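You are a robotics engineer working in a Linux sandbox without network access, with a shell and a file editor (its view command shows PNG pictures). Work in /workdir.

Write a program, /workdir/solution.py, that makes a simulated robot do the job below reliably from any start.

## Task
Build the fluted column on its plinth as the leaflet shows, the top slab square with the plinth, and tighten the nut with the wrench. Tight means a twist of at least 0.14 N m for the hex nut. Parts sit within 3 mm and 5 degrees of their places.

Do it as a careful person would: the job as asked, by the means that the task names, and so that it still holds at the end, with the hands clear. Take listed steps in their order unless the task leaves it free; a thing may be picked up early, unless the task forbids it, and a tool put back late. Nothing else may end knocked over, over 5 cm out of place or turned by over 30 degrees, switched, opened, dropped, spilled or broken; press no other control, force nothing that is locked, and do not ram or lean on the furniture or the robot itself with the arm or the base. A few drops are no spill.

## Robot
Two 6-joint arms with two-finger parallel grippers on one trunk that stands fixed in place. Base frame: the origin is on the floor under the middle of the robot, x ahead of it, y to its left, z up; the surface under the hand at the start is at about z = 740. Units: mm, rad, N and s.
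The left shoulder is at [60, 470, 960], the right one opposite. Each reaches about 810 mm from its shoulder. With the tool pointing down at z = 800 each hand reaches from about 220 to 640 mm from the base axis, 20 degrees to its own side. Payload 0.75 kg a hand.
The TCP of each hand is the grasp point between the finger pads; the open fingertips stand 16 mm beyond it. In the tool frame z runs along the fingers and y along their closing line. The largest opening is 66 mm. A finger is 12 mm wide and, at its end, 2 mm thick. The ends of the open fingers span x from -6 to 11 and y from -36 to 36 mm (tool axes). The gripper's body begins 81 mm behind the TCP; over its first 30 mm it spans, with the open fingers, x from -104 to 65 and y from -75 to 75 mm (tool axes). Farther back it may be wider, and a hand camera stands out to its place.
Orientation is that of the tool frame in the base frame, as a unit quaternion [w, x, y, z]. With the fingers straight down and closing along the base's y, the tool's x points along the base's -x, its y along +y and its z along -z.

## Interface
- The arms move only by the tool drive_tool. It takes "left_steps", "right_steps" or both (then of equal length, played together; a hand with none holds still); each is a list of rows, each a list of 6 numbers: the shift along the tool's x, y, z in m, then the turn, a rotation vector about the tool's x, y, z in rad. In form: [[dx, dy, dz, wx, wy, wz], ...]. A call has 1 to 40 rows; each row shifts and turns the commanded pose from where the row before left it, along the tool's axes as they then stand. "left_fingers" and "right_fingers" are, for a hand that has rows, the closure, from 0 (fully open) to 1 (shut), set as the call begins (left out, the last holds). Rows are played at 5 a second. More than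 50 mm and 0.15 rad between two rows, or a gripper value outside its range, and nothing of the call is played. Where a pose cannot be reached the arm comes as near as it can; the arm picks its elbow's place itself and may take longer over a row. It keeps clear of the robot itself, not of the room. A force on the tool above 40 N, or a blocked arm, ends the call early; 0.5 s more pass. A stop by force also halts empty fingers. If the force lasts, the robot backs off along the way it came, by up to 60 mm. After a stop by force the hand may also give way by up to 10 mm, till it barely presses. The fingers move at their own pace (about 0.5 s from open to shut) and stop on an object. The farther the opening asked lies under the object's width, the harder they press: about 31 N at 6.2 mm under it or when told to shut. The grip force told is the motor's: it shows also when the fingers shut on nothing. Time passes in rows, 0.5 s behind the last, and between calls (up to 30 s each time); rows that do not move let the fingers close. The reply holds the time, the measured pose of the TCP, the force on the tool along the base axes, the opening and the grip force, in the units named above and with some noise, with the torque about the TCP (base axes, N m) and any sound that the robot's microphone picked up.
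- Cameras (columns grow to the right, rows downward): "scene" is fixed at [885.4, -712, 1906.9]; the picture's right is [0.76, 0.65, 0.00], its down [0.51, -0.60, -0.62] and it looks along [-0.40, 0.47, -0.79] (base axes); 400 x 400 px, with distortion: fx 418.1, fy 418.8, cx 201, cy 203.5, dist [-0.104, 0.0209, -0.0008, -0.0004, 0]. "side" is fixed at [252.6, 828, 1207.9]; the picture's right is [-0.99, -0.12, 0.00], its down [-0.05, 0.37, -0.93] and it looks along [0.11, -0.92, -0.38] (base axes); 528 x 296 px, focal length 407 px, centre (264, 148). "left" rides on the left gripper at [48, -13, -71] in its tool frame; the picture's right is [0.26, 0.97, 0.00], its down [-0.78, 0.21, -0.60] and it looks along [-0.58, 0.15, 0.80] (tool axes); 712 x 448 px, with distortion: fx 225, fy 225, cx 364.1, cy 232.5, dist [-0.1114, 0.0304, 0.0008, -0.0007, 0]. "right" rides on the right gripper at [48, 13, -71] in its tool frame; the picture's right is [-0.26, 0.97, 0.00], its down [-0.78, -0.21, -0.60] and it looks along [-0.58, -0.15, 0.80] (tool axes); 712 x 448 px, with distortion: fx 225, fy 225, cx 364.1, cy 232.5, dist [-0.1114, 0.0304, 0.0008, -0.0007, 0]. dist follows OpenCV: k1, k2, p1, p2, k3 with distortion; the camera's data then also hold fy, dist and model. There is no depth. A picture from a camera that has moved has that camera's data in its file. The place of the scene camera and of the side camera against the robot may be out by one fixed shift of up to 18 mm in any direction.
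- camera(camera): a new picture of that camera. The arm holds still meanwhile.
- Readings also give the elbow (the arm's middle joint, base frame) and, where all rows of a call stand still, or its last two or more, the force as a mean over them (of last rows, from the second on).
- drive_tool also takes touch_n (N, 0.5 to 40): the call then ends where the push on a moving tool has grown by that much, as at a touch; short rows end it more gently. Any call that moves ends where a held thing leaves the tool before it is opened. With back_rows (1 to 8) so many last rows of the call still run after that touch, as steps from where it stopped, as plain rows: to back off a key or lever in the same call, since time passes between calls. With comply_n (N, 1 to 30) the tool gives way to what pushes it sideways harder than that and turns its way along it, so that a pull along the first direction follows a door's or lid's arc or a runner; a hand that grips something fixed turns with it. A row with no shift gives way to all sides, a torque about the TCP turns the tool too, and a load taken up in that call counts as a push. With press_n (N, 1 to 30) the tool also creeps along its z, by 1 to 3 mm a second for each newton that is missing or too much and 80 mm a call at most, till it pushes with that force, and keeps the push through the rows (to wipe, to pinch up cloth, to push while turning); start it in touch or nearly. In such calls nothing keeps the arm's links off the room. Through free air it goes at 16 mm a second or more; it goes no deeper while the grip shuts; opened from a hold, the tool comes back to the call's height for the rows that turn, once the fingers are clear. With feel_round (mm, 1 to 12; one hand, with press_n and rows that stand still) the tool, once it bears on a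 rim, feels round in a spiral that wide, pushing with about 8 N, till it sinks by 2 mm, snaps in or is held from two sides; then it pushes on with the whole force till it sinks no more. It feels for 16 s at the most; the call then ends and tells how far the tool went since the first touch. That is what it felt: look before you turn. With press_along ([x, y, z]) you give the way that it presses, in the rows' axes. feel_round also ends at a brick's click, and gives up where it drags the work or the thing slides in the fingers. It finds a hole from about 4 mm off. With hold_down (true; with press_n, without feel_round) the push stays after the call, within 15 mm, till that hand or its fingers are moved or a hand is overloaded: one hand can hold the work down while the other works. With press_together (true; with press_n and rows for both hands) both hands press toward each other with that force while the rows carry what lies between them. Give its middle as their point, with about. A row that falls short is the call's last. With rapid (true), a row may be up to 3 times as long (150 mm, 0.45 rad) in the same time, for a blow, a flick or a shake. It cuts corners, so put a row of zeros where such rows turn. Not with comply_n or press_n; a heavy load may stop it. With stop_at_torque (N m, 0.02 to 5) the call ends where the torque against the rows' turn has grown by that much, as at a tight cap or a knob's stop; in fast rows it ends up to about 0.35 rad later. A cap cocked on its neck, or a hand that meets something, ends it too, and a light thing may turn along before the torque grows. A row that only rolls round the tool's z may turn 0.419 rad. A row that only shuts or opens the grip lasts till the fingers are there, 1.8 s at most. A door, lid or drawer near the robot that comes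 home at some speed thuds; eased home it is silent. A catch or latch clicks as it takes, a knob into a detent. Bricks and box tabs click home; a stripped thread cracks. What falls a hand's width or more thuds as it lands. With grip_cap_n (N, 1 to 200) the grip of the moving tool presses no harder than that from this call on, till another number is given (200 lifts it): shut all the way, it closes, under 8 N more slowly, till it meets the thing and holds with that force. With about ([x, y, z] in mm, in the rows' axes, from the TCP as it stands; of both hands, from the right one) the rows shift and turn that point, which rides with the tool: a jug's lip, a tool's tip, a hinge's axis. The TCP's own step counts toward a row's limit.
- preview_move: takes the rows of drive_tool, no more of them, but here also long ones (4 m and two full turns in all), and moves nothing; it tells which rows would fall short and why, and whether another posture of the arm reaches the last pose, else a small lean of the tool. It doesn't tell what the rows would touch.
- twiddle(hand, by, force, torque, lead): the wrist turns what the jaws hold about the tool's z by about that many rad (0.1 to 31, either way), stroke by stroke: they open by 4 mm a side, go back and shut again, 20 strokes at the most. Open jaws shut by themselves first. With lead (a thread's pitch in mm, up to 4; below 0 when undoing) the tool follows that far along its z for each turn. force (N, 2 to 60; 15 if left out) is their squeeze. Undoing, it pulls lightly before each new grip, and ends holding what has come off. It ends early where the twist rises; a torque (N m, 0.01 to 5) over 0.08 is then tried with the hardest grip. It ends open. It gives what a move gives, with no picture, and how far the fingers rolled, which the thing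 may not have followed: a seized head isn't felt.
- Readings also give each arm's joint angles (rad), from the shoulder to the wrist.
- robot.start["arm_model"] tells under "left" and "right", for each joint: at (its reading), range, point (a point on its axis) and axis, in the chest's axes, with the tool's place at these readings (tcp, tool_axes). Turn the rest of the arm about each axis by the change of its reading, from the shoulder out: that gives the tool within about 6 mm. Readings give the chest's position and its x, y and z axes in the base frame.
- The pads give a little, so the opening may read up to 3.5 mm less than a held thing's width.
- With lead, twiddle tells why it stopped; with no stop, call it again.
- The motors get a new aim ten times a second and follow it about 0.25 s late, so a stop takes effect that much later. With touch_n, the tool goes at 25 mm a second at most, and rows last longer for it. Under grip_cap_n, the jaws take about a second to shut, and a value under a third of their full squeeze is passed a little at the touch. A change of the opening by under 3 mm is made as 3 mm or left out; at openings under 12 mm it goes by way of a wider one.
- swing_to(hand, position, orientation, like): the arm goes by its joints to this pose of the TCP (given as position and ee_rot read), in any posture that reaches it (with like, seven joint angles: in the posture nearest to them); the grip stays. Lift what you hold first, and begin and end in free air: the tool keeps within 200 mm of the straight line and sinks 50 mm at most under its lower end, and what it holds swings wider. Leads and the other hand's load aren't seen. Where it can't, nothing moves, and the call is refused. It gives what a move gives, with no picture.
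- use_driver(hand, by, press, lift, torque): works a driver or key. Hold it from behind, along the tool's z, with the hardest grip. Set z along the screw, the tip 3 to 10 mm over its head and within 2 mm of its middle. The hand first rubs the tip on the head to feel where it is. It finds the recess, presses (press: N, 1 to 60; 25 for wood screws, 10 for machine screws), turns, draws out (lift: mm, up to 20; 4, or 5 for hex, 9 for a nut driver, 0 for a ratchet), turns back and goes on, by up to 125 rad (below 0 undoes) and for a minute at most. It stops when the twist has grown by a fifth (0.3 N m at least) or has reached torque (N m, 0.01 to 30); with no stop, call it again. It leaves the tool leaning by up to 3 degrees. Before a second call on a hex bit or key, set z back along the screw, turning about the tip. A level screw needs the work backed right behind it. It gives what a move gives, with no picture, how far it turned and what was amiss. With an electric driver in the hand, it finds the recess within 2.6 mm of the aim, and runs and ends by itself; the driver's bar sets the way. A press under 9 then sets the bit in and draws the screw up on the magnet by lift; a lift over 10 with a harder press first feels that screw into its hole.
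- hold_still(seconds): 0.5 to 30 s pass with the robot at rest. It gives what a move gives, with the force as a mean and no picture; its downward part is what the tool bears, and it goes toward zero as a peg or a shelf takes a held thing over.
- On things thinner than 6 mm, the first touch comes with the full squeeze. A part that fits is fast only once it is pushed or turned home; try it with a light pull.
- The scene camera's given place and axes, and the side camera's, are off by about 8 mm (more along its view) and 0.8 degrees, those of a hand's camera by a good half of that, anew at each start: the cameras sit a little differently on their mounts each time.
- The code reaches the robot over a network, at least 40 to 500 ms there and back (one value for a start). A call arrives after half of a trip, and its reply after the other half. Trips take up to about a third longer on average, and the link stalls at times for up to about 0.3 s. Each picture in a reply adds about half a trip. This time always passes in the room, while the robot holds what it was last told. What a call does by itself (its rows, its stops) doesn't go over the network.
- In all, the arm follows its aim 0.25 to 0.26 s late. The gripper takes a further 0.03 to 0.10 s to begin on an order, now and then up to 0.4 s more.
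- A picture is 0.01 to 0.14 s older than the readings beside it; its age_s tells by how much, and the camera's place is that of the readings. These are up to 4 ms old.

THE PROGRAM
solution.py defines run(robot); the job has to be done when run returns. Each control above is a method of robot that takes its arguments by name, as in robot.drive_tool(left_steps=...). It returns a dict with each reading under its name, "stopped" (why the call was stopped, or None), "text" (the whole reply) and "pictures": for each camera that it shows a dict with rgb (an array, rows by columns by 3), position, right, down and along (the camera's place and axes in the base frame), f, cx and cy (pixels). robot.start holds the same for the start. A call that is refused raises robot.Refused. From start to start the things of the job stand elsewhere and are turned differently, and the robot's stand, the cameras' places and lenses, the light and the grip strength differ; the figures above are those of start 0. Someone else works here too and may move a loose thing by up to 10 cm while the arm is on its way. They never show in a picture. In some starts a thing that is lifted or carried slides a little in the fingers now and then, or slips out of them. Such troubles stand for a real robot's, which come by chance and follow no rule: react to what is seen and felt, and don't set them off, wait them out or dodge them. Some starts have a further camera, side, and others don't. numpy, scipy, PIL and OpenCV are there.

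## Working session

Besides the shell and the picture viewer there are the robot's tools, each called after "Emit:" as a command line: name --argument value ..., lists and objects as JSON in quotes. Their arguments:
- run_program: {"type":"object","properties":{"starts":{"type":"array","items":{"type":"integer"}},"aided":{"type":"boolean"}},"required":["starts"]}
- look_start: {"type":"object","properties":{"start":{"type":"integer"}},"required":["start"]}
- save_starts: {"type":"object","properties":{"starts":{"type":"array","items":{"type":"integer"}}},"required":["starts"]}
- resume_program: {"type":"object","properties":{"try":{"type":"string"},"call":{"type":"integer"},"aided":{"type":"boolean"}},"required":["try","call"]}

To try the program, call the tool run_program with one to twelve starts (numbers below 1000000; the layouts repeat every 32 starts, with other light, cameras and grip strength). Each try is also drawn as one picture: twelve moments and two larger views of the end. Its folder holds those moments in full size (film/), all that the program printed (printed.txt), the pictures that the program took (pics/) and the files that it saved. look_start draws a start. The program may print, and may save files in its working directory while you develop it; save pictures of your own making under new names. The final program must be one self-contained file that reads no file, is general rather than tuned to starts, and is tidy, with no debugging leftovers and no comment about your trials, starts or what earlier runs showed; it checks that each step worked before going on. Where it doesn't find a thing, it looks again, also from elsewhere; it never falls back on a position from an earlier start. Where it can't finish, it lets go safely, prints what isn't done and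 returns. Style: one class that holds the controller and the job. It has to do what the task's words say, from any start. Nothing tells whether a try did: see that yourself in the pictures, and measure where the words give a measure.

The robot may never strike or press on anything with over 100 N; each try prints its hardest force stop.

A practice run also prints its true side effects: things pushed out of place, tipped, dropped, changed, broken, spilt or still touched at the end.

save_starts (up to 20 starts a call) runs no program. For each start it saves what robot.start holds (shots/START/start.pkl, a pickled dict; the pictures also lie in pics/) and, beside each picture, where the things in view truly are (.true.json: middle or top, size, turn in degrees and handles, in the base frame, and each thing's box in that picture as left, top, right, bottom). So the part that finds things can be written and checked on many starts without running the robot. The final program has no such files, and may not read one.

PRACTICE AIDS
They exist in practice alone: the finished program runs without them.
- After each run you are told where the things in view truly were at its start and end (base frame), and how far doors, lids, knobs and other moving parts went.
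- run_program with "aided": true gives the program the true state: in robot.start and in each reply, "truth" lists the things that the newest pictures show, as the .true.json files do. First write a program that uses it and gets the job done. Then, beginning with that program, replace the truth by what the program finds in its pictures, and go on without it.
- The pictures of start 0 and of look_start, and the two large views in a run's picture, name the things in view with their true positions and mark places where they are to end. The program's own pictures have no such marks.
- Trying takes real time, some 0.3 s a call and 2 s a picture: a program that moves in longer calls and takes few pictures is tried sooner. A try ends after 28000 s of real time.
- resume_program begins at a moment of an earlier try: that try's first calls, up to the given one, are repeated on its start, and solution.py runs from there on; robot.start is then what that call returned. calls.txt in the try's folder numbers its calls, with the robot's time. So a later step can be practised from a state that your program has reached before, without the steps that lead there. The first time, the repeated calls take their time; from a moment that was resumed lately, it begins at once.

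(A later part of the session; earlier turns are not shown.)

View /workdir/v/a.png

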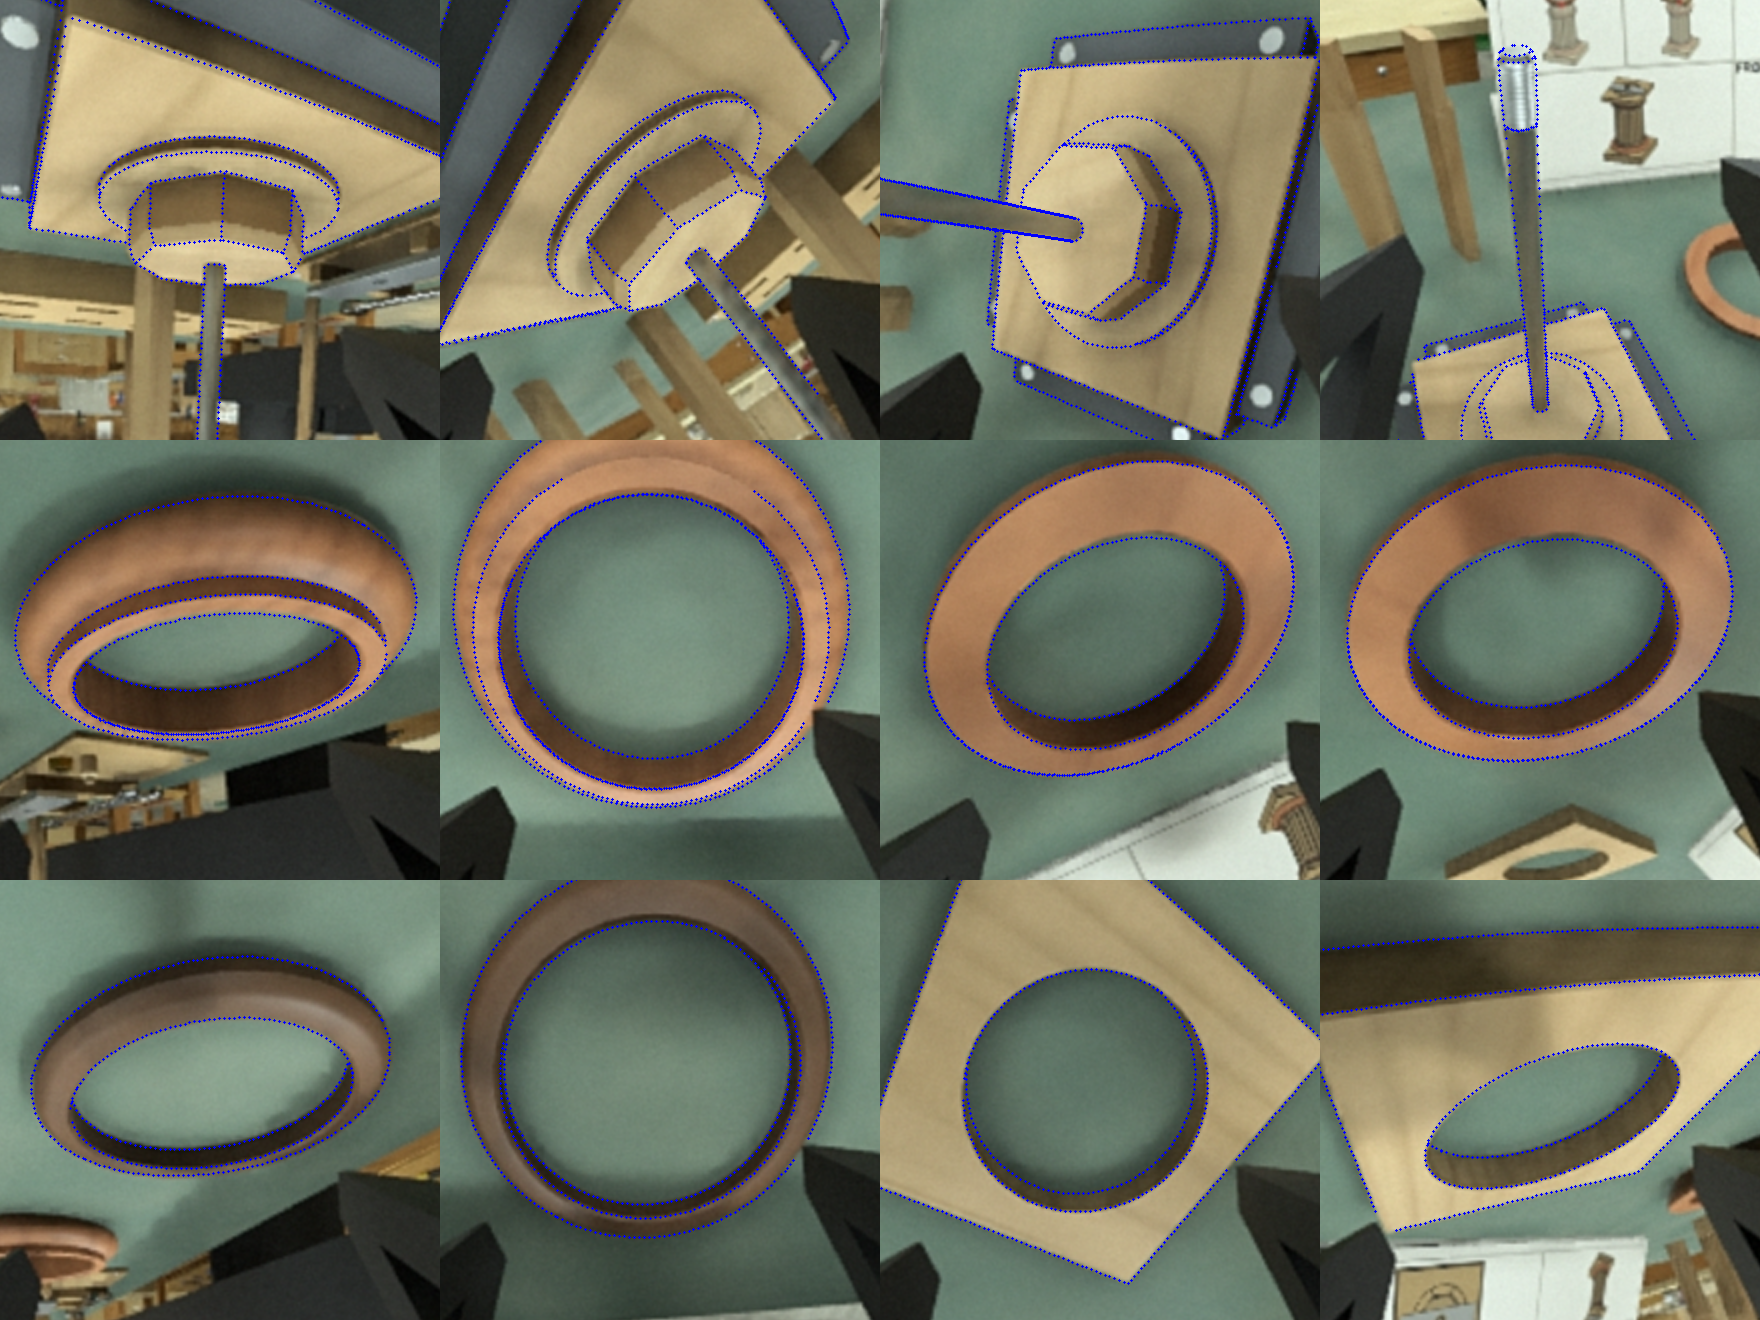

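```bash
cd /workdir && ls -la . src v | head -120
```

```text
.:
total 73728
drwxr-xr-x  8 agent agent     4096 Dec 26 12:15 .
drwxr-xr-x 22 root  root      4096 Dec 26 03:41 ..
-rw-r--r--  1 agent agent      539 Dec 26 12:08 build.py
-rw-r--r--  1 agent agent     3072 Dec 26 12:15 dev.py
-rw-r--r--  1 agent agent       91 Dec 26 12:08 devlog.py
-rw-r--r--  1 agent agent     2044 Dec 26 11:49 errfit.py
-rw-r--r--  1 agent agent     3932 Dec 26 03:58 lib0.py
drwxr-xr-x  2 agent agent     4096 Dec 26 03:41 pics
-rw-r--r--  1 agent agent     7764 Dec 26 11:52 plan1.pkl
-rw-r--r--  1 agent agent     3296 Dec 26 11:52 plan1.py
drwxr-xr-x  9 agent agent     4096 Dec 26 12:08 runs
-rw-r--r--  1 agent agent     5322 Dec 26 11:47 sfm.py
drwxr-xr-x 34 agent agent     4096 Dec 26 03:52 shots
-rw-r--r--  1 agent agent    31601 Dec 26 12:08 solution.py
drwxr-xr-x  2 agent agent     4096 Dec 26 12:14 src
drwxr-xr-x  3 agent agent     4096 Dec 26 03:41 start0
-rw-r--r--  1 agent agent      880 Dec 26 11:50 t1.py
-rw-r--r--  1 agent agent      872 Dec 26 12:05 t2.py
-rw-r--r--  1 agent agent     1095 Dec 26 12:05 t3.py
-rw-r--r--  1 agent agent     1024 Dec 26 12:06 t4.py
-rw-r--r--  1 agent agent     1357 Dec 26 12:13 t5.py
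-rw-r--r--  1 agent agent      686 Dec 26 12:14 t6.py
-rw-r--r--  1 agent agent     2694 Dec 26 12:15 t7.py
-rw-r--r--  1 agent agent      239 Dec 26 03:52 up.py
drwxr-xr-x  2 agent agent     4096 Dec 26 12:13 v
-rw-r--r--  1 agent agent 75343386 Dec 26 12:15 views6.pkl
-rw-r--r--  1 agent agent      260 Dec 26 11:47 wd.py
-rw-r--r--  1 agent agent     3984 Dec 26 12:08 x7.py

src:
total 56
drwxr-xr-x 2 agent agent 4096 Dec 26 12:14 .
drwxr-xr-x 8 agent agent 4096 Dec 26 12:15 ..
-rw-r--r-- 1 agent agent 9717 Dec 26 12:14 10_geom.py
-rw-r--r-- 1 agent agent  312 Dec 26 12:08 15_hand.py
-rw-r--r-- 1 agent agent 7408 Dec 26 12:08 20_plan.py
-rw-r--r-- 1 agent agent 9551 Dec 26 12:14 25_mesh.py
-rw-r--r-- 1 agent agent 9599 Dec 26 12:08 50_ctrl.py

v:
total 7344
drwxr-xr-x 2 agent agent    4096 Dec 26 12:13 .
drwxr-xr-x 8 agent agent    4096 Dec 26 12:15 ..
-rw-r--r-- 1 agent agent   36587 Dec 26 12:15 _all.py
-rw-r--r-- 1 agent agent 2695159 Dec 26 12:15 a.png
-rw-r--r-- 1 agent agent 3255551 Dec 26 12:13 b.png
-rw-r--r-- 1 agent agent 1521896 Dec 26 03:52 c.png
```

```bash
cd /workdir && cat src/*.py
```

```text
"""Builds the fluted column and tightens its nut.  Units: mm, rad, N; poses are 4 x 4 matrices."""
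import itertools
from types import SimpleNamespace as Record

import cv2
import numpy as np
from scipy import ndimage
from scipy.spatial.transform import Rotation

cv2.setNumThreads(1)
deg = np.radians
UP = np.array([0.0, 0.0, 1.0])
SIDE = {"left": 1, "right": -1}
OTHER = {"left": "right", "right": "left"}
TABLE = 740.0


# ---------------------------------------------------------------- poses

def unit(v):
    v = np.asarray(v, float)
    return v / (np.linalg.norm(v, axis=-1, keepdims=True) + 1e-12)


def wrap(angle, period=2 * np.pi):
    return (angle + period / 2) % period - period / 2


def shift(x=0.0, y=0.0, z=0.0):
    T = np.eye(4)
    T[:3, 3] = x, y, z
    return T


def turn(axis, angle):
    T = np.eye(4)
    i, j = (axis + 1) % 3, (axis + 2) % 3
    T[i, i] = T[j, j] = np.cos(angle)
    T[j, i] = np.sin(angle)
    T[i, j] = -T[j, i]
    return T


def rot_x(angle):
    return turn(0, angle)


def rot_y(angle):
    return turn(1, angle)


def rot_z(angle):
    return turn(2, angle)


def frame(origin, z, y):
    """The pose at origin with this z axis and a y axis as near to y as may be."""
    T = shift(*origin)
    T[:3, 2] = unit(z)
    T[:3, 0] = unit(np.cross(y, z))
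    T[:3, 1] = np.cross(T[:3, 2], T[:3, 0])
    return T


def inv(T):
    out = np.eye(4)
    out[:3, :3] = T[:3, :3].T
    out[:3, 3] = -T[:3, :3].T @ T[:3, 3]
    return out


def apply(T, points):
    return np.asarray(points) @ T[:3, :3].T + T[:3, 3]


def twist_pose(six):
    T = shift(*six[:3])
    T[:3, :3] = cv2.Rodrigues(np.array(six[3:], float))[0]
    return T


def pose_twist(T):
    return np.r_[T[:3, 3], Rotation.from_matrix(T[:3, :3]).as_rotvec()]


def between(A, B, share):
    return A @ twist_pose(pose_twist(inv(A) @ B) * share)


def gap(A, B):
    """Distance and angle between two poses."""
    six = pose_twist(inv(A) @ B)
    return np.linalg.norm(six[:3]), np.linalg.norm(six[3:])


def heading(T):
    return np.arctan2(T[1, 0], T[0, 0])


DOWN = rot_y(np.pi)


# ---------------------------------------------------------------- the arms

UPPER_ARM, ELBOW_OFFSET, FOREARM, HAND = 300.0, 59.55, 300.0, 199.7
JOINT_LOW = np.array([-3.054, -1.815, 0.035, -3.054, -1.833, -3.054])
JOINT_HIGH = np.array([3.054, 1.222, 3.107, 3.054, 2.199, 3.054])
SHOULDER = {hand: np.array([60.0, 470.0 * s, 960.0]) for hand, s in SIDE.items()}
MOUNT = {hand: shift(48.1, -12.7 * s, -70.9) @ rot_z(deg(165.17) * s) @ rot_y(deg(36.63)) @ rot_z(-np.pi / 2)
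         for hand, s in SIDE.items()}


def arm_frames(hand, q):
    """The frames behind each of the six joints; the last is the tool's."""
    s = SIDE[hand]
    waist = shift(*SHOULDER[hand]) @ rot_z(-s * q[0])
    upper = waist @ rot_y(q[1])
    elbow = upper @ shift(ELBOW_OFFSET, 0, UPPER_ARM) @ rot_y(q[2])
    roll = elbow @ shift(z=FOREARM) @ rot_z(-s * q[3])
    wrist = roll @ rot_y(q[4])
    return waist, upper, elbow, roll, wrist, wrist @ rot_z(-s * q[5]) @ shift(z=HAND)


def forward(hand, q):
    return arm_frames(hand, q)[5]


def jacobian(hand, q):
    """Shift of the TCP and turn of the tool (base axes) for each radian of each joint."""
    frames = np.array(arm_frames(hand, q))
    axes = frames[np.arange(6), :3, [2, 1, 1, 2, 1, 2]] * np.array([-SIDE[hand], 1, 1, -SIDE[hand], 1, -SIDE[hand]])[:, None]
    return np.vstack([np.cross(axes, frames[5, :3, 3] - frames[:, :3, 3]).T, axes.T])


def inverse(hand, T, near=None):
    """Elbow-up joint angles for a tool pose (the wrist bent down, or as in near); None if too far."""
    s = SIDE[hand]
    d = T[:3, 3] - HAND * T[:3, 2] - SHOULDER[hand]
    link, lean = np.hypot(ELBOW_OFFSET, UPPER_ARM), np.arctan2(ELBOW_OFFSET, UPPER_ARM)
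    cosine = (d @ d - link ** 2 - FOREARM ** 2) / (2 * link * FOREARM)
    if abs(cosine) > 1:
        return None
    bend = np.arccos(cosine)
    q1 = -s * np.arctan2(d[1], d[0])
    q2 = np.arctan2(np.hypot(d[0], d[1]), d[2]) - np.arctan2(FOREARM * np.sin(bend), link + FOREARM * cosine) - lean
    q3 = bend + lean
    M = (rot_z(-s * q1) @ rot_y(q2 + q3))[:3, :3].T @ T[:3, :3]
    q = np.array([q1, q2, q3, -s * np.arctan2(M[1, 2], M[0, 2]), np.arccos(np.clip(M[2, 2], -1, 1)),
                  -s * np.arctan2(M[2, 1], -M[2, 0])])
    if near is not None:
        flipped = np.r_[q[:3], wrap(q[3] + np.pi), -q[4], wrap(q[5] + np.pi)]
        if np.abs(flipped - near).sum() < np.abs(q - near).sum():
            return flipped
    return q


# ---------------------------------------------------------------- the hand cameras

class View:
    """A hand camera's picture, with the motors' angles and the poses of the tool and the camera."""

    def __init__(self, hand, picture, joints, width, errors):
        self.hand, self.joints, self.width = hand, joints, width
        self.rgb = np.ascontiguousarray(picture["rgb"][:, :, :3])
        self.focal = np.array([picture["f"], picture.get("fy", picture["f"])], float)
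        self.centre = np.array([picture["cx"], picture["cy"]], float) - 0.5
        self.dist = np.array(picture.get("dist", np.zeros(5)), float)
        self.tool, self.pose = self.calibrated(errors)

    def calibrated(self, errors):
        """Tool and camera poses, given the joints' offsets and the shift of the camera on its mount."""
        tool = forward(self.hand, self.joints + errors[:6])
        return tool, tool @ MOUNT[self.hand] @ twist_pose(errors[6:])

    def project(self, points):
        """Pixels of points in the base frame; far outside the picture for what lies behind or beside it."""
        local = (points - self.pose[:3, 3]) @ self.pose[:3, :3]
        depth = np.maximum(local[..., 2], 1e-3)
        x, y = local[..., 0] / depth, local[..., 1] / depth
        r2 = np.minimum(x * x + y * y, 6.0)
        k1, k2, p1, p2, k3 = self.dist
        radial = 1 + r2 * (k1 + r2 * (k2 + r2 * k3))
        x, y = np.clip(x, -20, 20), np.clip(y, -20, 20)
        return np.stack([x * radial + 2 * p1 * x * y + p2 * (r2 + 2 * x * x),
                         y * radial + p1 * (r2 + 2 * y * y) + 2 * p2 * x * y], -1) * self.focal + self.centre

    def bearings(self, pixels):
        """Unit rays through pixels, in the camera's axes."""
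        flat = (np.asarray(pixels, float).reshape(-1, 1, 2) - self.centre) / self.focal
        ideal = cv2.undistortPointsIter(flat, np.eye(3), self.dist, None, None, (3, 30, 1e-8))[:, 0]
        return unit(np.c_[ideal, np.ones(len(ideal))])

    def rays(self, pixels):
        return self.bearings(pixels) @ self.pose[:3, :3].T

    def on_level(self, pixels, z):
        rays = self.rays(pixels)
        return self.pose[:3, 3] + rays * ((z - self.pose[2, 3]) / np.minimum(rays[:, 2], -1e-3))[:, None]

    def inside(self, pixels, margin=0):
        height, width = self.rgb.shape[:2]
        return ((pixels[..., 0] >= margin) & (pixels[..., 0] <= width - 1 - margin)
                & (pixels[..., 1] >= margin) & (pixels[..., 1] <= height - 1 - margin))


ERROR_PRIOR = np.r_[deg([0.6, 0.6, 0.6, 2.0, 2.0, 3.0]), 4.0, 4.0, 4.0, deg([0.45, 0.45, 0.45])]


def match_features(views):
    """Pairs of rays (camera axes) on the same feature in two views: first view, second view, ray, ray."""
    sift = cv2.SIFT_create(1300, contrastThreshold=0.015)
    features = []
    for view in views:
        points, codes = sift.detectAndCompute(cv2.cvtColor(view.rgb, cv2.COLOR_RGB2GRAY), view.clear.astype(np.uint8))
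        if codes is None or len(codes) < 10:
            features.append(None)
            continue
        pixels = np.array([p.pt for p in points]) - 0.25
        features.append((view.bearings(pixels), np.sqrt(codes / codes.sum(1, keepdims=True))))
    pairs = []
    for (i, a), (j, b) in itertools.combinations(enumerate(features), 2):
        if a is None or b is None or views[i].pose[:3, 2] @ views[j].pose[:3, 2] < 0.2:
            continue
        likeness = a[1] @ b[1].T
        best = likeness.argmax(1)
        two = 1 - np.partition(likeness, -2, axis=1)[:, -2:]
        keep = np.nonzero((two[:, 1] < 0.6 * two[:, 0]) & (likeness.argmax(0)[best] == np.arange(len(best))))[0]
        pairs.append((np.full(len(keep), i), np.full(len(keep), j), a[0][keep], b[0][best[keep]]))
    return [np.concatenate(column) for column in zip(*pairs)]


def calibrate_arms(views):
    """Finds both arms' joint offsets and camera mounts, such that rays on the same feature meet."""
    first, second, ray_a, ray_b = match_features(views)
    owner = np.array([list(SIDE).index(view.hand) for view in views])
    prior = np.tile(ERROR_PRIOR, 2)

    def misses(errors):
        poses = np.array([view.calibrated(errors.reshape(2, 12)[k])[1] for view, k in zip(views, owner)])
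        a = np.einsum("nij,nj->ni", poses[first, :3, :3], ray_a)
        b = np.einsum("nij,nj->ni", poses[second, :3, :3], ray_b)
        base = unit(poses[second, :3, 3] - poses[first, :3, 3])
        normal_a, normal_b = np.cross(base, a), np.cross(base, b)
        return 225 * (normal_a * b).sum(1) / np.sqrt((normal_a ** 2).sum(1) + (normal_b ** 2).sum(1) + 0.01)

    errors = np.zeros(24)
    for step, scale in enumerate(np.r_[np.geomspace(12, 0.5, 14), [0.5] * 6]):
        miss = misses(errors)
        if step % 4 == 0:
            slope = np.array([(misses(errors + 1e-3 * row) - miss) / 1e-3 for row in np.diag(prior)]).T
        weight = 1 / (1 + (miss / scale) ** 2) ** 2 / scale ** 2 / 4
        normal = slope.T @ (slope * weight[:, None]) + np.eye(24)
        errors -= prior * np.linalg.solve(normal, slope.T @ (weight * miss) + errors / prior)
    return dict(zip(SIDE, errors.reshape(2, 12))), int((np.abs(misses(errors)) < 0.7).sum())


# ---------------------------------------------------------------- the gripper's shape

FINGER_BALLS = [(0, 3, 10, 8), (0, 5, -5, 11), (0, 9, -25, 17), (0, 13, -48, 25), (0, 15, -70, 32)]
BODY_BALLS = [(x, y, -105, 34) for x in (-80, -40, 0, 40) for y in (-50, 0, 50)] + [(0, 0, -150, 50), (48, -13, -75, 20)]


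# ---------------------------------------------------------------- room for the arms

def solid(pose, half, rounding=0.0, wall=None):
    """An obstacle: a box with rounded upright edges; with wall, only a shell that thick about its sides."""
    return Record(pose=pose, half=np.array(half, float), rounding=rounding, wall=wall)


def hand_balls(hand, width):
    """Balls (x, y, z, radius in tool axes) that cover the gripper at this opening; the fingers' come first."""
    finger = [(x, s * (width / 2 + y), z, r) for s in (-1, 1) for x, y, z, r in FINGER_BALLS]
    return np.array(finger + [(x, y * SIDE[hand], z, r) for x, y, z, r in BODY_BALLS], float)


def batch_frames(hand, Q):
    """Elbow, wrist and tool axes for many sets of joint angles."""
    def turns(axis, angles):
        R = np.zeros((len(angles), 3, 3))
        i, j = (axis + 1) % 3, (axis + 2) % 3
        R[:, axis, axis] = 1
        R[:, i, i] = R[:, j, j] = np.cos(angles)
        R[:, j, i] = np.sin(angles)
        R[:, i, j] = -R[:, j, i]
        return R

    s = SIDE[hand]
    upper = turns(2, -s * Q[:, 0]) @ turns(1, Q[:, 1])
    elbow = SHOULDER[hand] + upper @ [ELBOW_OFFSET, 0, UPPER_ARM]
    fore = upper @ turns(1, Q[:, 2])
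    wrist = elbow + FOREARM * fore[:, :, 2]
    return elbow, wrist, fore @ turns(2, -s * Q[:, 3]) @ turns(1, Q[:, 4]) @ turns(2, -s * Q[:, 5])


ARM_SHARES = np.array([0.0, 0.2, 0.35, 0.5, 0.62, 0.74, 0.87, 1.0])
ARM_RADII = np.array([45.0, 35, 35, 38, 42, 42, 42, 42])


def body_points(hand, Q, balls):
    """Centres (one set for each row of Q) and radii of the balls on the tool and along the forearm."""
    elbow, wrist, R = batch_frames(hand, np.atleast_2d(Q))
    tool = wrist[:, None] + (balls[:, :3] + [0, 0, HAND]) @ R.transpose(0, 2, 1)
    arm = elbow[:, None] + (wrist - elbow)[:, None] * ARM_SHARES[:, None]
    return np.concatenate([tool, arm], 1), np.r_[balls[:, 3], ARM_RADII]


def distance_to(thing, points):
    local = np.abs((points - thing.pose[:3, 3]) @ thing.pose[:3, :3])
    dx, dy = local[..., 0] - thing.half[0] + thing.rounding, local[..., 1] - thing.half[1] + thing.rounding
    side = np.hypot(np.maximum(dx, 0), np.maximum(dy, 0)) + np.minimum(np.maximum(dx, dy), 0) - thing.rounding
    if thing.wall is not None:
        side = np.abs(side + thing.wall / 2) - thing.wall / 2
    dz = local[..., 2] - thing.half[2]
    return np.hypot(np.maximum(side, 0), np.maximum(dz, 0)) + np.minimum(np.maximum(side, dz), 0)


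class Room:
    """What one arm, with its load, has to keep clear of."""

    def __init__(self, hand, balls, solids, other_arm=None):
        self.hand, self.balls, self.solids, self.other_arm = hand, balls, solids, other_arm
        self.own_base = solid(shift(*SHOULDER[hand] - [0, 0, 60]), (75, 75, 110), 75)

    def clearance(self, Q, far=60.0):
        """The least distance to anything, at most far, for each set of joint angles."""
        points, radii = body_points(self.hand, Q, self.balls)
        least = np.full(points.shape[:2], far) + radii
        low, high = points.min((0, 1)) - far - radii.max(), points.max((0, 1)) + far + radii.max()
        for thing in self.solids + [self.own_base]:
            reach = np.abs(thing.pose[:3, :3]) @ thing.half
            if (thing.pose[:3, 3] - reach < high).all() and (thing.pose[:3, 3] + reach > low).all():
                np.minimum(least, distance_to(thing, points), out=least)
        if self.other_arm is not None:
            for centre, radius in zip(*self.other_arm):
                if (centre - radius < high).all() and (centre + radius > low).all():
                    np.minimum(least, np.linalg.norm(points - centre, axis=2) - radius, out=least)
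        return (least - radii).min(1)

    def line_is_free(self, a, b, margin):
        count = int(np.abs(b - a) @ JOINT_LEVERS / 14) + 2
        Q = a + (b - a) * np.linspace(0, 1, count)[:, None]
        return (Q[:, 2] - Q[:, 1] < MOST_FOLDED).all() and all(
            self.clearance(Q[k::4], margin + 1).min() >= margin for k in range(min(4, count)))

    def path(self, start, goal, rng, margin=22.0):
        """Waypoints from start to goal that keep the margin, or as much as the ends have; None if none is found."""
        margin = min(margin, self.clearance(np.array([start, goal])).min() - 1.0)
        if self.line_is_free(start, goal, margin):
            return [start, goal]
        trees = [[(start, None)], [(goal, None)]]
        low = np.maximum(np.minimum(start, goal) - [0.4, 0.8, 0.7, 0.7, 0.7, 0.5], JOINT_LOW + 0.1)
        high = np.minimum(np.maximum(start, goal) + [0.4, 0.2, 0.4, 0.7, 0.7, 0.5], JOINT_HIGH - 0.1)
        low[2], low[4] = max(low[2], 0.45), max(low[4], min(start[4], goal[4], 0.3))

        def grow(tree, target, stride):
            parent = int(np.argmin([np.abs(q - target) @ JOINT_LEVERS for q, _ in tree]))
            q = tree[parent][0]
            step = q + (target - q) * min(1.0, stride / (np.abs(target - q) @ JOINT_LEVERS + 1e-6))
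< truncated lines 359-504 >
...diff(pixels[mesh.edges[chosen]], axis=1)[:, 0], axis=1), 900) / spacing
    ends = np.cumsum(lengths)
    marks = np.arange(0.5, ends[-1] if len(ends) else 0)
    index = np.searchsorted(ends, marks)
    edge, share = chosen[index], 1 - (ends[index] - marks) / lengths[index]
    points = start[edge] + (stop - start)[edge] * share[:, None]
    world = apply(pose, points)
    pixels = view.project(world)
    keep = view.inside(pixels, 4)
    keep[keep] = view.clear[tuple(pixels[keep].round().astype(int).T[::-1])]
    for other, place in [(mesh, pose)] + list(blockers):
        keep[keep] = ~hidden_by(other, place, view.pose[:3, 3], world[keep])
    edge, share, points, world, pixels = edge[keep], share[keep], points[keep], world[keep], pixels[keep]
    along = unit(view.project(world + 0.5 * unit(stop - start)[edge] @ pose[:3, :3].T) - pixels)
    across = along[:, ::-1] * [1, -1]
    outward = view.project(world + 0.5 * mesh.normals[mesh.sides[edge]].sum(1) @ pose[:3, :3].T) - pixels
    across *= np.where((across * outward).sum(1) < 0, -1, 1)[:, None]
    return Record(points=points, pixels=pixels, across=across, outline=outline[edge], edge=edge, share=share)


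def sample(image, pixels):
    flat = np.ascontiguousarray(pixels.reshape(-1, 2), np.float32)
    padded = np.resize(flat, (-(-len(flat) // 512), 512, 2)) if len(flat) else np.zeros((1, 1, 2), np.float32)
    values = cv2.remap(image, padded, None, cv2.INTER_LINEAR, borderMode=cv2.BORDER_REPLICATE)
    return values.reshape(-1, *image.shape[2:])[:len(flat)].reshape(pixels.shape[:-1] + image.shape[2:])


def edge_profiles(view, edges, reach):
    """Strength (0 to 1) of the picture's edges across each point, every half pixel out to reach."""
    offsets = np.arange(-reach - 1, reach + 1.25, 0.5)
    along = edges.across[:, ::-1] * [1, -1]
    lines = edges.pixels[:, None] + edges.across[:, None] * offsets[:, None]
    colour = sum(sample(view.tones, lines + along[:, None] * step) for step in (-1.3, 0, 1.3)) / 3
    change = np.linalg.norm(colour[:, 4:] - colour[:, :-4], axis=2)
    return offsets[2:-2], change


def edge_candidates(view, edges, reach, count=4):
    """For each point the places (pixels across) and weights of the few clearest edges near it."""
    offsets, change = edge_profiles(view, edges, reach)
    left, middle, right = change[:, :-2], change[:, 1:-1], change[:, 2:]
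    peaks = np.where((middle > left) & (middle >= right), middle, 0)
    places = offsets[1:-1] + 0.25 * (right - left) / np.maximum(2 * middle - left - right, 1e-6) * (peaks > 0)
    best = np.argsort(-peaks, axis=1)[:, :count]
    strength = np.take_along_axis(peaks, best, 1) ** 2
    return np.take_along_axis(places, best, 1), strength / (strength + CLEAR_EDGE ** 2)


CLEAR_EDGE = 0.09


def tones(rgb):
    """Brightness and two colour differences, on a scale on which light and shade count alike."""
    r, g, b = np.log(cv2.GaussianBlur(rgb.astype(np.float32), (0, 0), 0.6) + 25).transpose(2, 0, 1)
    return np.dstack([(r + g + b) / 3, 1.6 * (r - g), 0.8 * (g - b)])


def nearest_edges(places, weights, predicted, spread):
    """Soft choice among each point's candidates: the miss in pixels and how much it counts."""
    miss = places - predicted[:, None]
    belief = weights * np.exp(-0.5 * (miss / spread) ** 2)
    total = belief.sum(1)
    return (belief * miss).sum(1) / (total + 1e-9), total / (total + 0.25), belief.max(1)


def fit_pose(mesh, pose, views, spread, reaches=(6, 3), blockers=(), spacing=4.0, carried=False):
    """Moves the mesh until its edges lie on the pictures' edges.

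    spread: how far (mm, rad, in the mesh's own axes) the pose may be off; carried: it is given in tool axes.
    The score (0 to 1) is the share of its visible edges that the pictures bear out."""
    spread = np.array(spread, float)
    change, score, normal, count = np.zeros(6), 0.0, np.eye(6), 0
    for reach in reaches:
        slopes, places, weights = [], [], []
        for view in views:
            here = (view.tool if carried else np.eye(4)) @ pose @ twist_pose(change * spread)
            edges = visible_edges(view, mesh, here, spacing, blockers)
            if len(edges.points):
                moved = [view.project(apply(here, edges.points + 0.2 * axis)) - edges.pixels for axis in np.eye(3)]
                slope = np.einsum("knj,nj->nk", moved, edges.across) / 0.2
                slopes.append(np.c_[slope, np.cross(edges.points, slope)] * spread)
                found = edge_candidates(view, edges, reach)
                places.append(found[0])
                weights.append(found[1])
        if not slopes:
            break
        slope, places, weights, step = np.vstack(slopes), np.vstack(places), np.vstack(weights), np.zeros(6)
        for width in np.geomspace(reach * 0.55, max(0.7, reach * 0.2), 7):
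            miss, counts, _ = nearest_edges(places, weights, slope @ step, width)
            weighted = slope.T * counts / (2.0 * width ** 2 + 1)
            normal = weighted @ slope + np.eye(6)
            step += np.linalg.solve(normal, weighted @ miss - change - step)
        change += step
        score, count = nearest_edges(places, weights, slope @ step, 0.9)[2].mean(), len(slope)
    return Record(pose=pose @ twist_pose(change * spread), score=score, count=count,
                  doubt=np.sqrt(np.diag(np.linalg.inv(normal))) * spread)


# ---------------------------------------------------------------- the controller and the job

class Trouble(Exception):
    """A step that did not work out."""


OPEN = 66.0
STILL = [0.0] * 6
SMALLEST_STEP = deg([0.10, 0.06, 0.14, 0.3, 0.25, 0.3])
LANDING_SPREAD = deg([0.06, 0.04, 0.08, 0.18, 0.15, 0.15])


class ColumnBuilder:
    """Moves the two arms, looks through their cameras and builds the column."""

    def __init__(self, robot):
        self.robot = robot
        self.reply = robot.start
        self.rng = np.random.default_rng(0)
        self.errors = {hand: np.zeros(12) for hand in SIDE}
        self.command = {hand: self.read_joints(hand) for hand in SIDE}
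        self.closure = {hand: 0.0 for hand in SIDE}
        self.lag = {hand: np.zeros((2, 6)) for hand in SIDE}
        self.rising = {hand: np.zeros(6, bool) for hand in SIDE}
        self.held = {hand: None for hand in SIDE}
        self.things = []

    # ------------------------------------------------------------ readings

    def read_joints(self, hand):
        """The motors' angles, from the joint readings and the finer reading of the tool's pose."""
        q = np.delete(np.array(self.reply[hand + "_joint angles"], float), 2)
        w, x, y, z = self.reply[hand + "_ee_rot"]
        T = forward(hand, q)
        miss = np.r_[self.reply[hand + "_position"] - T[:3, 3],
                     (Rotation.from_quat([x, y, z, w]) * Rotation.from_matrix(T[:3, :3].T)).as_rotvec()]
        weight = np.array([10, 10, 10, 1500, 1500, 1500.0])
        J = jacobian(hand, q) * weight[:, None]
        return q + np.linalg.solve(J.T @ J + 1200.0 ** 2 * np.eye(6), J.T @ (miss * weight))

    def joints(self, hand):
        return self.read_joints(hand) + self.errors[hand][:6]

    def tool(self, hand):
        return forward(hand, self.joints(hand))

    def width(self, hand):
        return float(self.reply[hand + "_width"])

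    # ------------------------------------------------------------ motion

    def rest_error(self, hand, q, rising):
        """Where a joint comes to rest against its command, after rising or falling to q."""
        lever = 0.42 * np.sin(q[1] + 0.196) + 0.3 * np.sin(q[1] + q[2])
        down = deg([0.12, 3.7 * lever - 0.25, 0.4, 0.25, 0.35, 0.28]) + self.lag[hand][0]
        up = deg([-0.14, 1.7 * lever - 1.5, -0.4, -0.2, -0.15, -0.3]) + self.lag[hand][1]
        return np.where(rising, up, down)

    def rows_through(self, hand, commands):
        """Rows of drive_tool from the present command through these commands, split where they are too long."""
        rows, last = [], self.command[hand]
        for q in commands:
            length, angle = gap(forward(hand, last), forward(hand, q))
            count = int(max(length / 46, angle / 0.14, np.abs(q - last).max() / 0.3)) + 1
            poses = [forward(hand, last + (q - last) * k / count) for k in range(count + 1)]
            rows += [(pose_twist(inv(A) @ B) / [1000, 1000, 1000, 1, 1, 1]).tolist() for A, B in zip(poses, poses[1:])]
            last = q
        return rows

    def fell_short(self, reply):
        return any("out of reach" in key for key in reply)

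    def play(self, hand, commands, rest=0, **options):
        """Plays commanded joint angles; False if the arm was stopped or fell short."""
        rows = self.rows_through(hand, commands) + [STILL] * rest
        for first in range(0, len(rows), 40):
            self.reply = self.robot.drive_tool(**{hand + "_steps": rows[first:first + 40]}, **options)
            if self.reply["stopped"] or self.fell_short(self.reply):
                self.command[hand] = self.read_joints(hand)
                return False
        if len(commands):
            self.command[hand] = commands[-1]
        return True

    def commands_for(self, hand, path):
        """Commands under which the joints, with their friction, pass through these true angles."""
        commands, last, command = [], self.joints(hand), self.command[hand]
        rising, moved = self.rising[hand].copy(), np.zeros(6, bool)
        for q in path:
            going = np.abs(q - last) > np.where(moved & (rising == (q > last)), 1e-9, SMALLEST_STEP / 2)
            rising, moved, last = np.where(going, q > last, rising), moved | going, np.where(going, q, last)
            command = np.where(going, q - self.errors[hand][:6] - self.rest_error(hand, q, rising), command)
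            commands.append(np.clip(command, JOINT_LOW + 0.01, JOINT_HIGH - 0.01))
        return commands, rising, moved

    def track(self, hand, path, rest=0, learn=True, **options):
        """Moves through true joint angles, one a row, and learns how far the joints lag."""
        commands, rising, moved = self.commands_for(hand, path)
        self.rising[hand] = rising
        if not self.play(hand, commands, rest, **options):
            return False
        if learn:
            miss = np.clip(self.joints(hand) - path[-1], -deg(0.8), deg(0.8))
            self.lag[hand][rising.astype(int), np.arange(6)] += 0.7 * miss * moved
        return True

    def timed(self, hand, waypoints, room):
        """Joint angles a row apart along the waypoints: slow at each corner and where room is scarce."""
        path = []
        for a, b in zip(waypoints, waypoints[1:]):
            shares = np.linspace(0, 1, int(np.abs(b - a) @ JOINT_LEVERS / 8) + 3)
            Q = a + (b - a) * shares[:, None]
            points = body_points(hand, Q, room.balls)[0]
            stride = np.linalg.norm(np.diff(points, axis=0), axis=2).max(1)
            along = np.cumsum(stride) - stride / 2
            R = batch_frames(hand, Q)[2]
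            angle = np.linalg.norm(np.diff(R, axis=0), axis=(1, 2)) / np.sqrt(2)
            speed = np.minimum(np.clip(room.clearance(Q)[1:] * 1.1, 12, 44), 5 + 3.2 * np.sqrt(np.minimum(along, stride.sum() - along)))
            clock = np.r_[0, np.cumsum(np.maximum(stride / speed, angle / 0.13) + 1e-6)]
            path += [a + (b - a) * share for share in np.interp(np.linspace(0, clock[-1], int(clock[-1]) + 2)[1:], clock, shares)]
        return path

    def travel(self, hand, goal, room=None, rest=0, margin=22.0, **options):
        """Goes to these true joint angles by a way that is clear of everything known."""
        room = room or self.room(hand)
        for attempt in range(4):
            waypoints = room.path(self.joints(hand), goal, self.rng, margin * (1 - 0.2 * attempt))
            if waypoints is not None and self.track(hand, self.timed(hand, waypoints, room), rest, **options):
                return
        raise Trouble(f"the {hand} arm found no way")

    def slide(self, hand, T, speed=8.0, rest=0, **options):
        """Moves the tool straight to a pose, speed mm a row; False if it was stopped on the way."""
        start = self.tool(hand)
        length, angle = gap(start, T)
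        count = int(max(length / speed, angle / (0.012 * speed))) + 1
        shares = np.linspace(0, 1, count + 1)[1:]
        if count > 2:
            shares = np.r_[shares[:-1], 1 - 0.35 / count, 1]
        path, near = [], self.joints(hand)
        for share in shares:
            near = inverse(hand, between(start, T, share), near)
            if near is None:
                raise Trouble(f"the {hand} arm cannot reach that far")
            path.append(near)
        return self.track(hand, path, rest, **options)

    def settle(self, hand, T, point=(0, 0, 0), within=0.6, lean=deg(0.8), tries=8, upright=1.0):
        """Nudges single joints until a point on the tool is within so many mm of its place under pose T."""
        weight = np.r_[np.array([1, 1, upright]) / within, [0.5 / lean] * 3]
        for attempt in range(tries + 1):
            q = self.joints(hand)
            now = forward(hand, q)
            miss = np.r_[apply(T, point) - apply(now, point), Rotation.from_matrix(T[:3, :3] @ now[:3, :3].T).as_rotvec()]
            off = np.linalg.norm(miss[:3] * weight[:3])
            if (off < 1 and np.linalg.norm(miss[3:]) < lean) or attempt == tries:
                return off * within
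            J = jacobian(hand, q)
            J[:3] += np.cross(J[3:].T, now[:3, :3] @ np.array(point, float)).T
            J, miss = J * weight[:, None], miss * weight
            choices = []
            for chosen in map(np.array, itertools.product([False, True], repeat=6)):
                if chosen.any():
                    part = J[:, chosen]
                    step = np.zeros(6)
                    step[chosen] = np.linalg.solve(part.T @ part + 1000 * np.eye(chosen.sum()), part.T @ miss)
                    step = np.where(chosen, np.sign(step) * np.maximum(np.abs(step), SMALLEST_STEP), 0)
                    choices.append((((miss - J @ step) ** 2).sum() + ((J * LANDING_SPREAD * chosen) ** 2).sum(), step))
            self.track(hand, [q + min(choices, key=lambda choice: choice[0])[1]], rest=1)

    def fingers(self, hand, width, rest=1, **options):
        """Opens or shuts the fingers to this width; 0 grips."""
        self.closure[hand] = float(np.clip(1 - width / OPEN, 0, 1))
        self.play(hand, [], rest, **{hand + "_fingers": self.closure[hand]}, **options)

    def anchor(self, hand, q):
        """Swings through free air to these motor angles, which makes the command known exactly."""
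        T = forward(hand, q)
        x, y, z, w = Rotation.from_matrix(T[:3, :3]).as_quat()
        self.reply = self.robot.swing_to(hand=hand, position=T[:3, 3].tolist(), orientation=[w, x, y, z],
                                         like=np.insert(q, 2, 0.0).tolist())
        self.command[hand] = q
```

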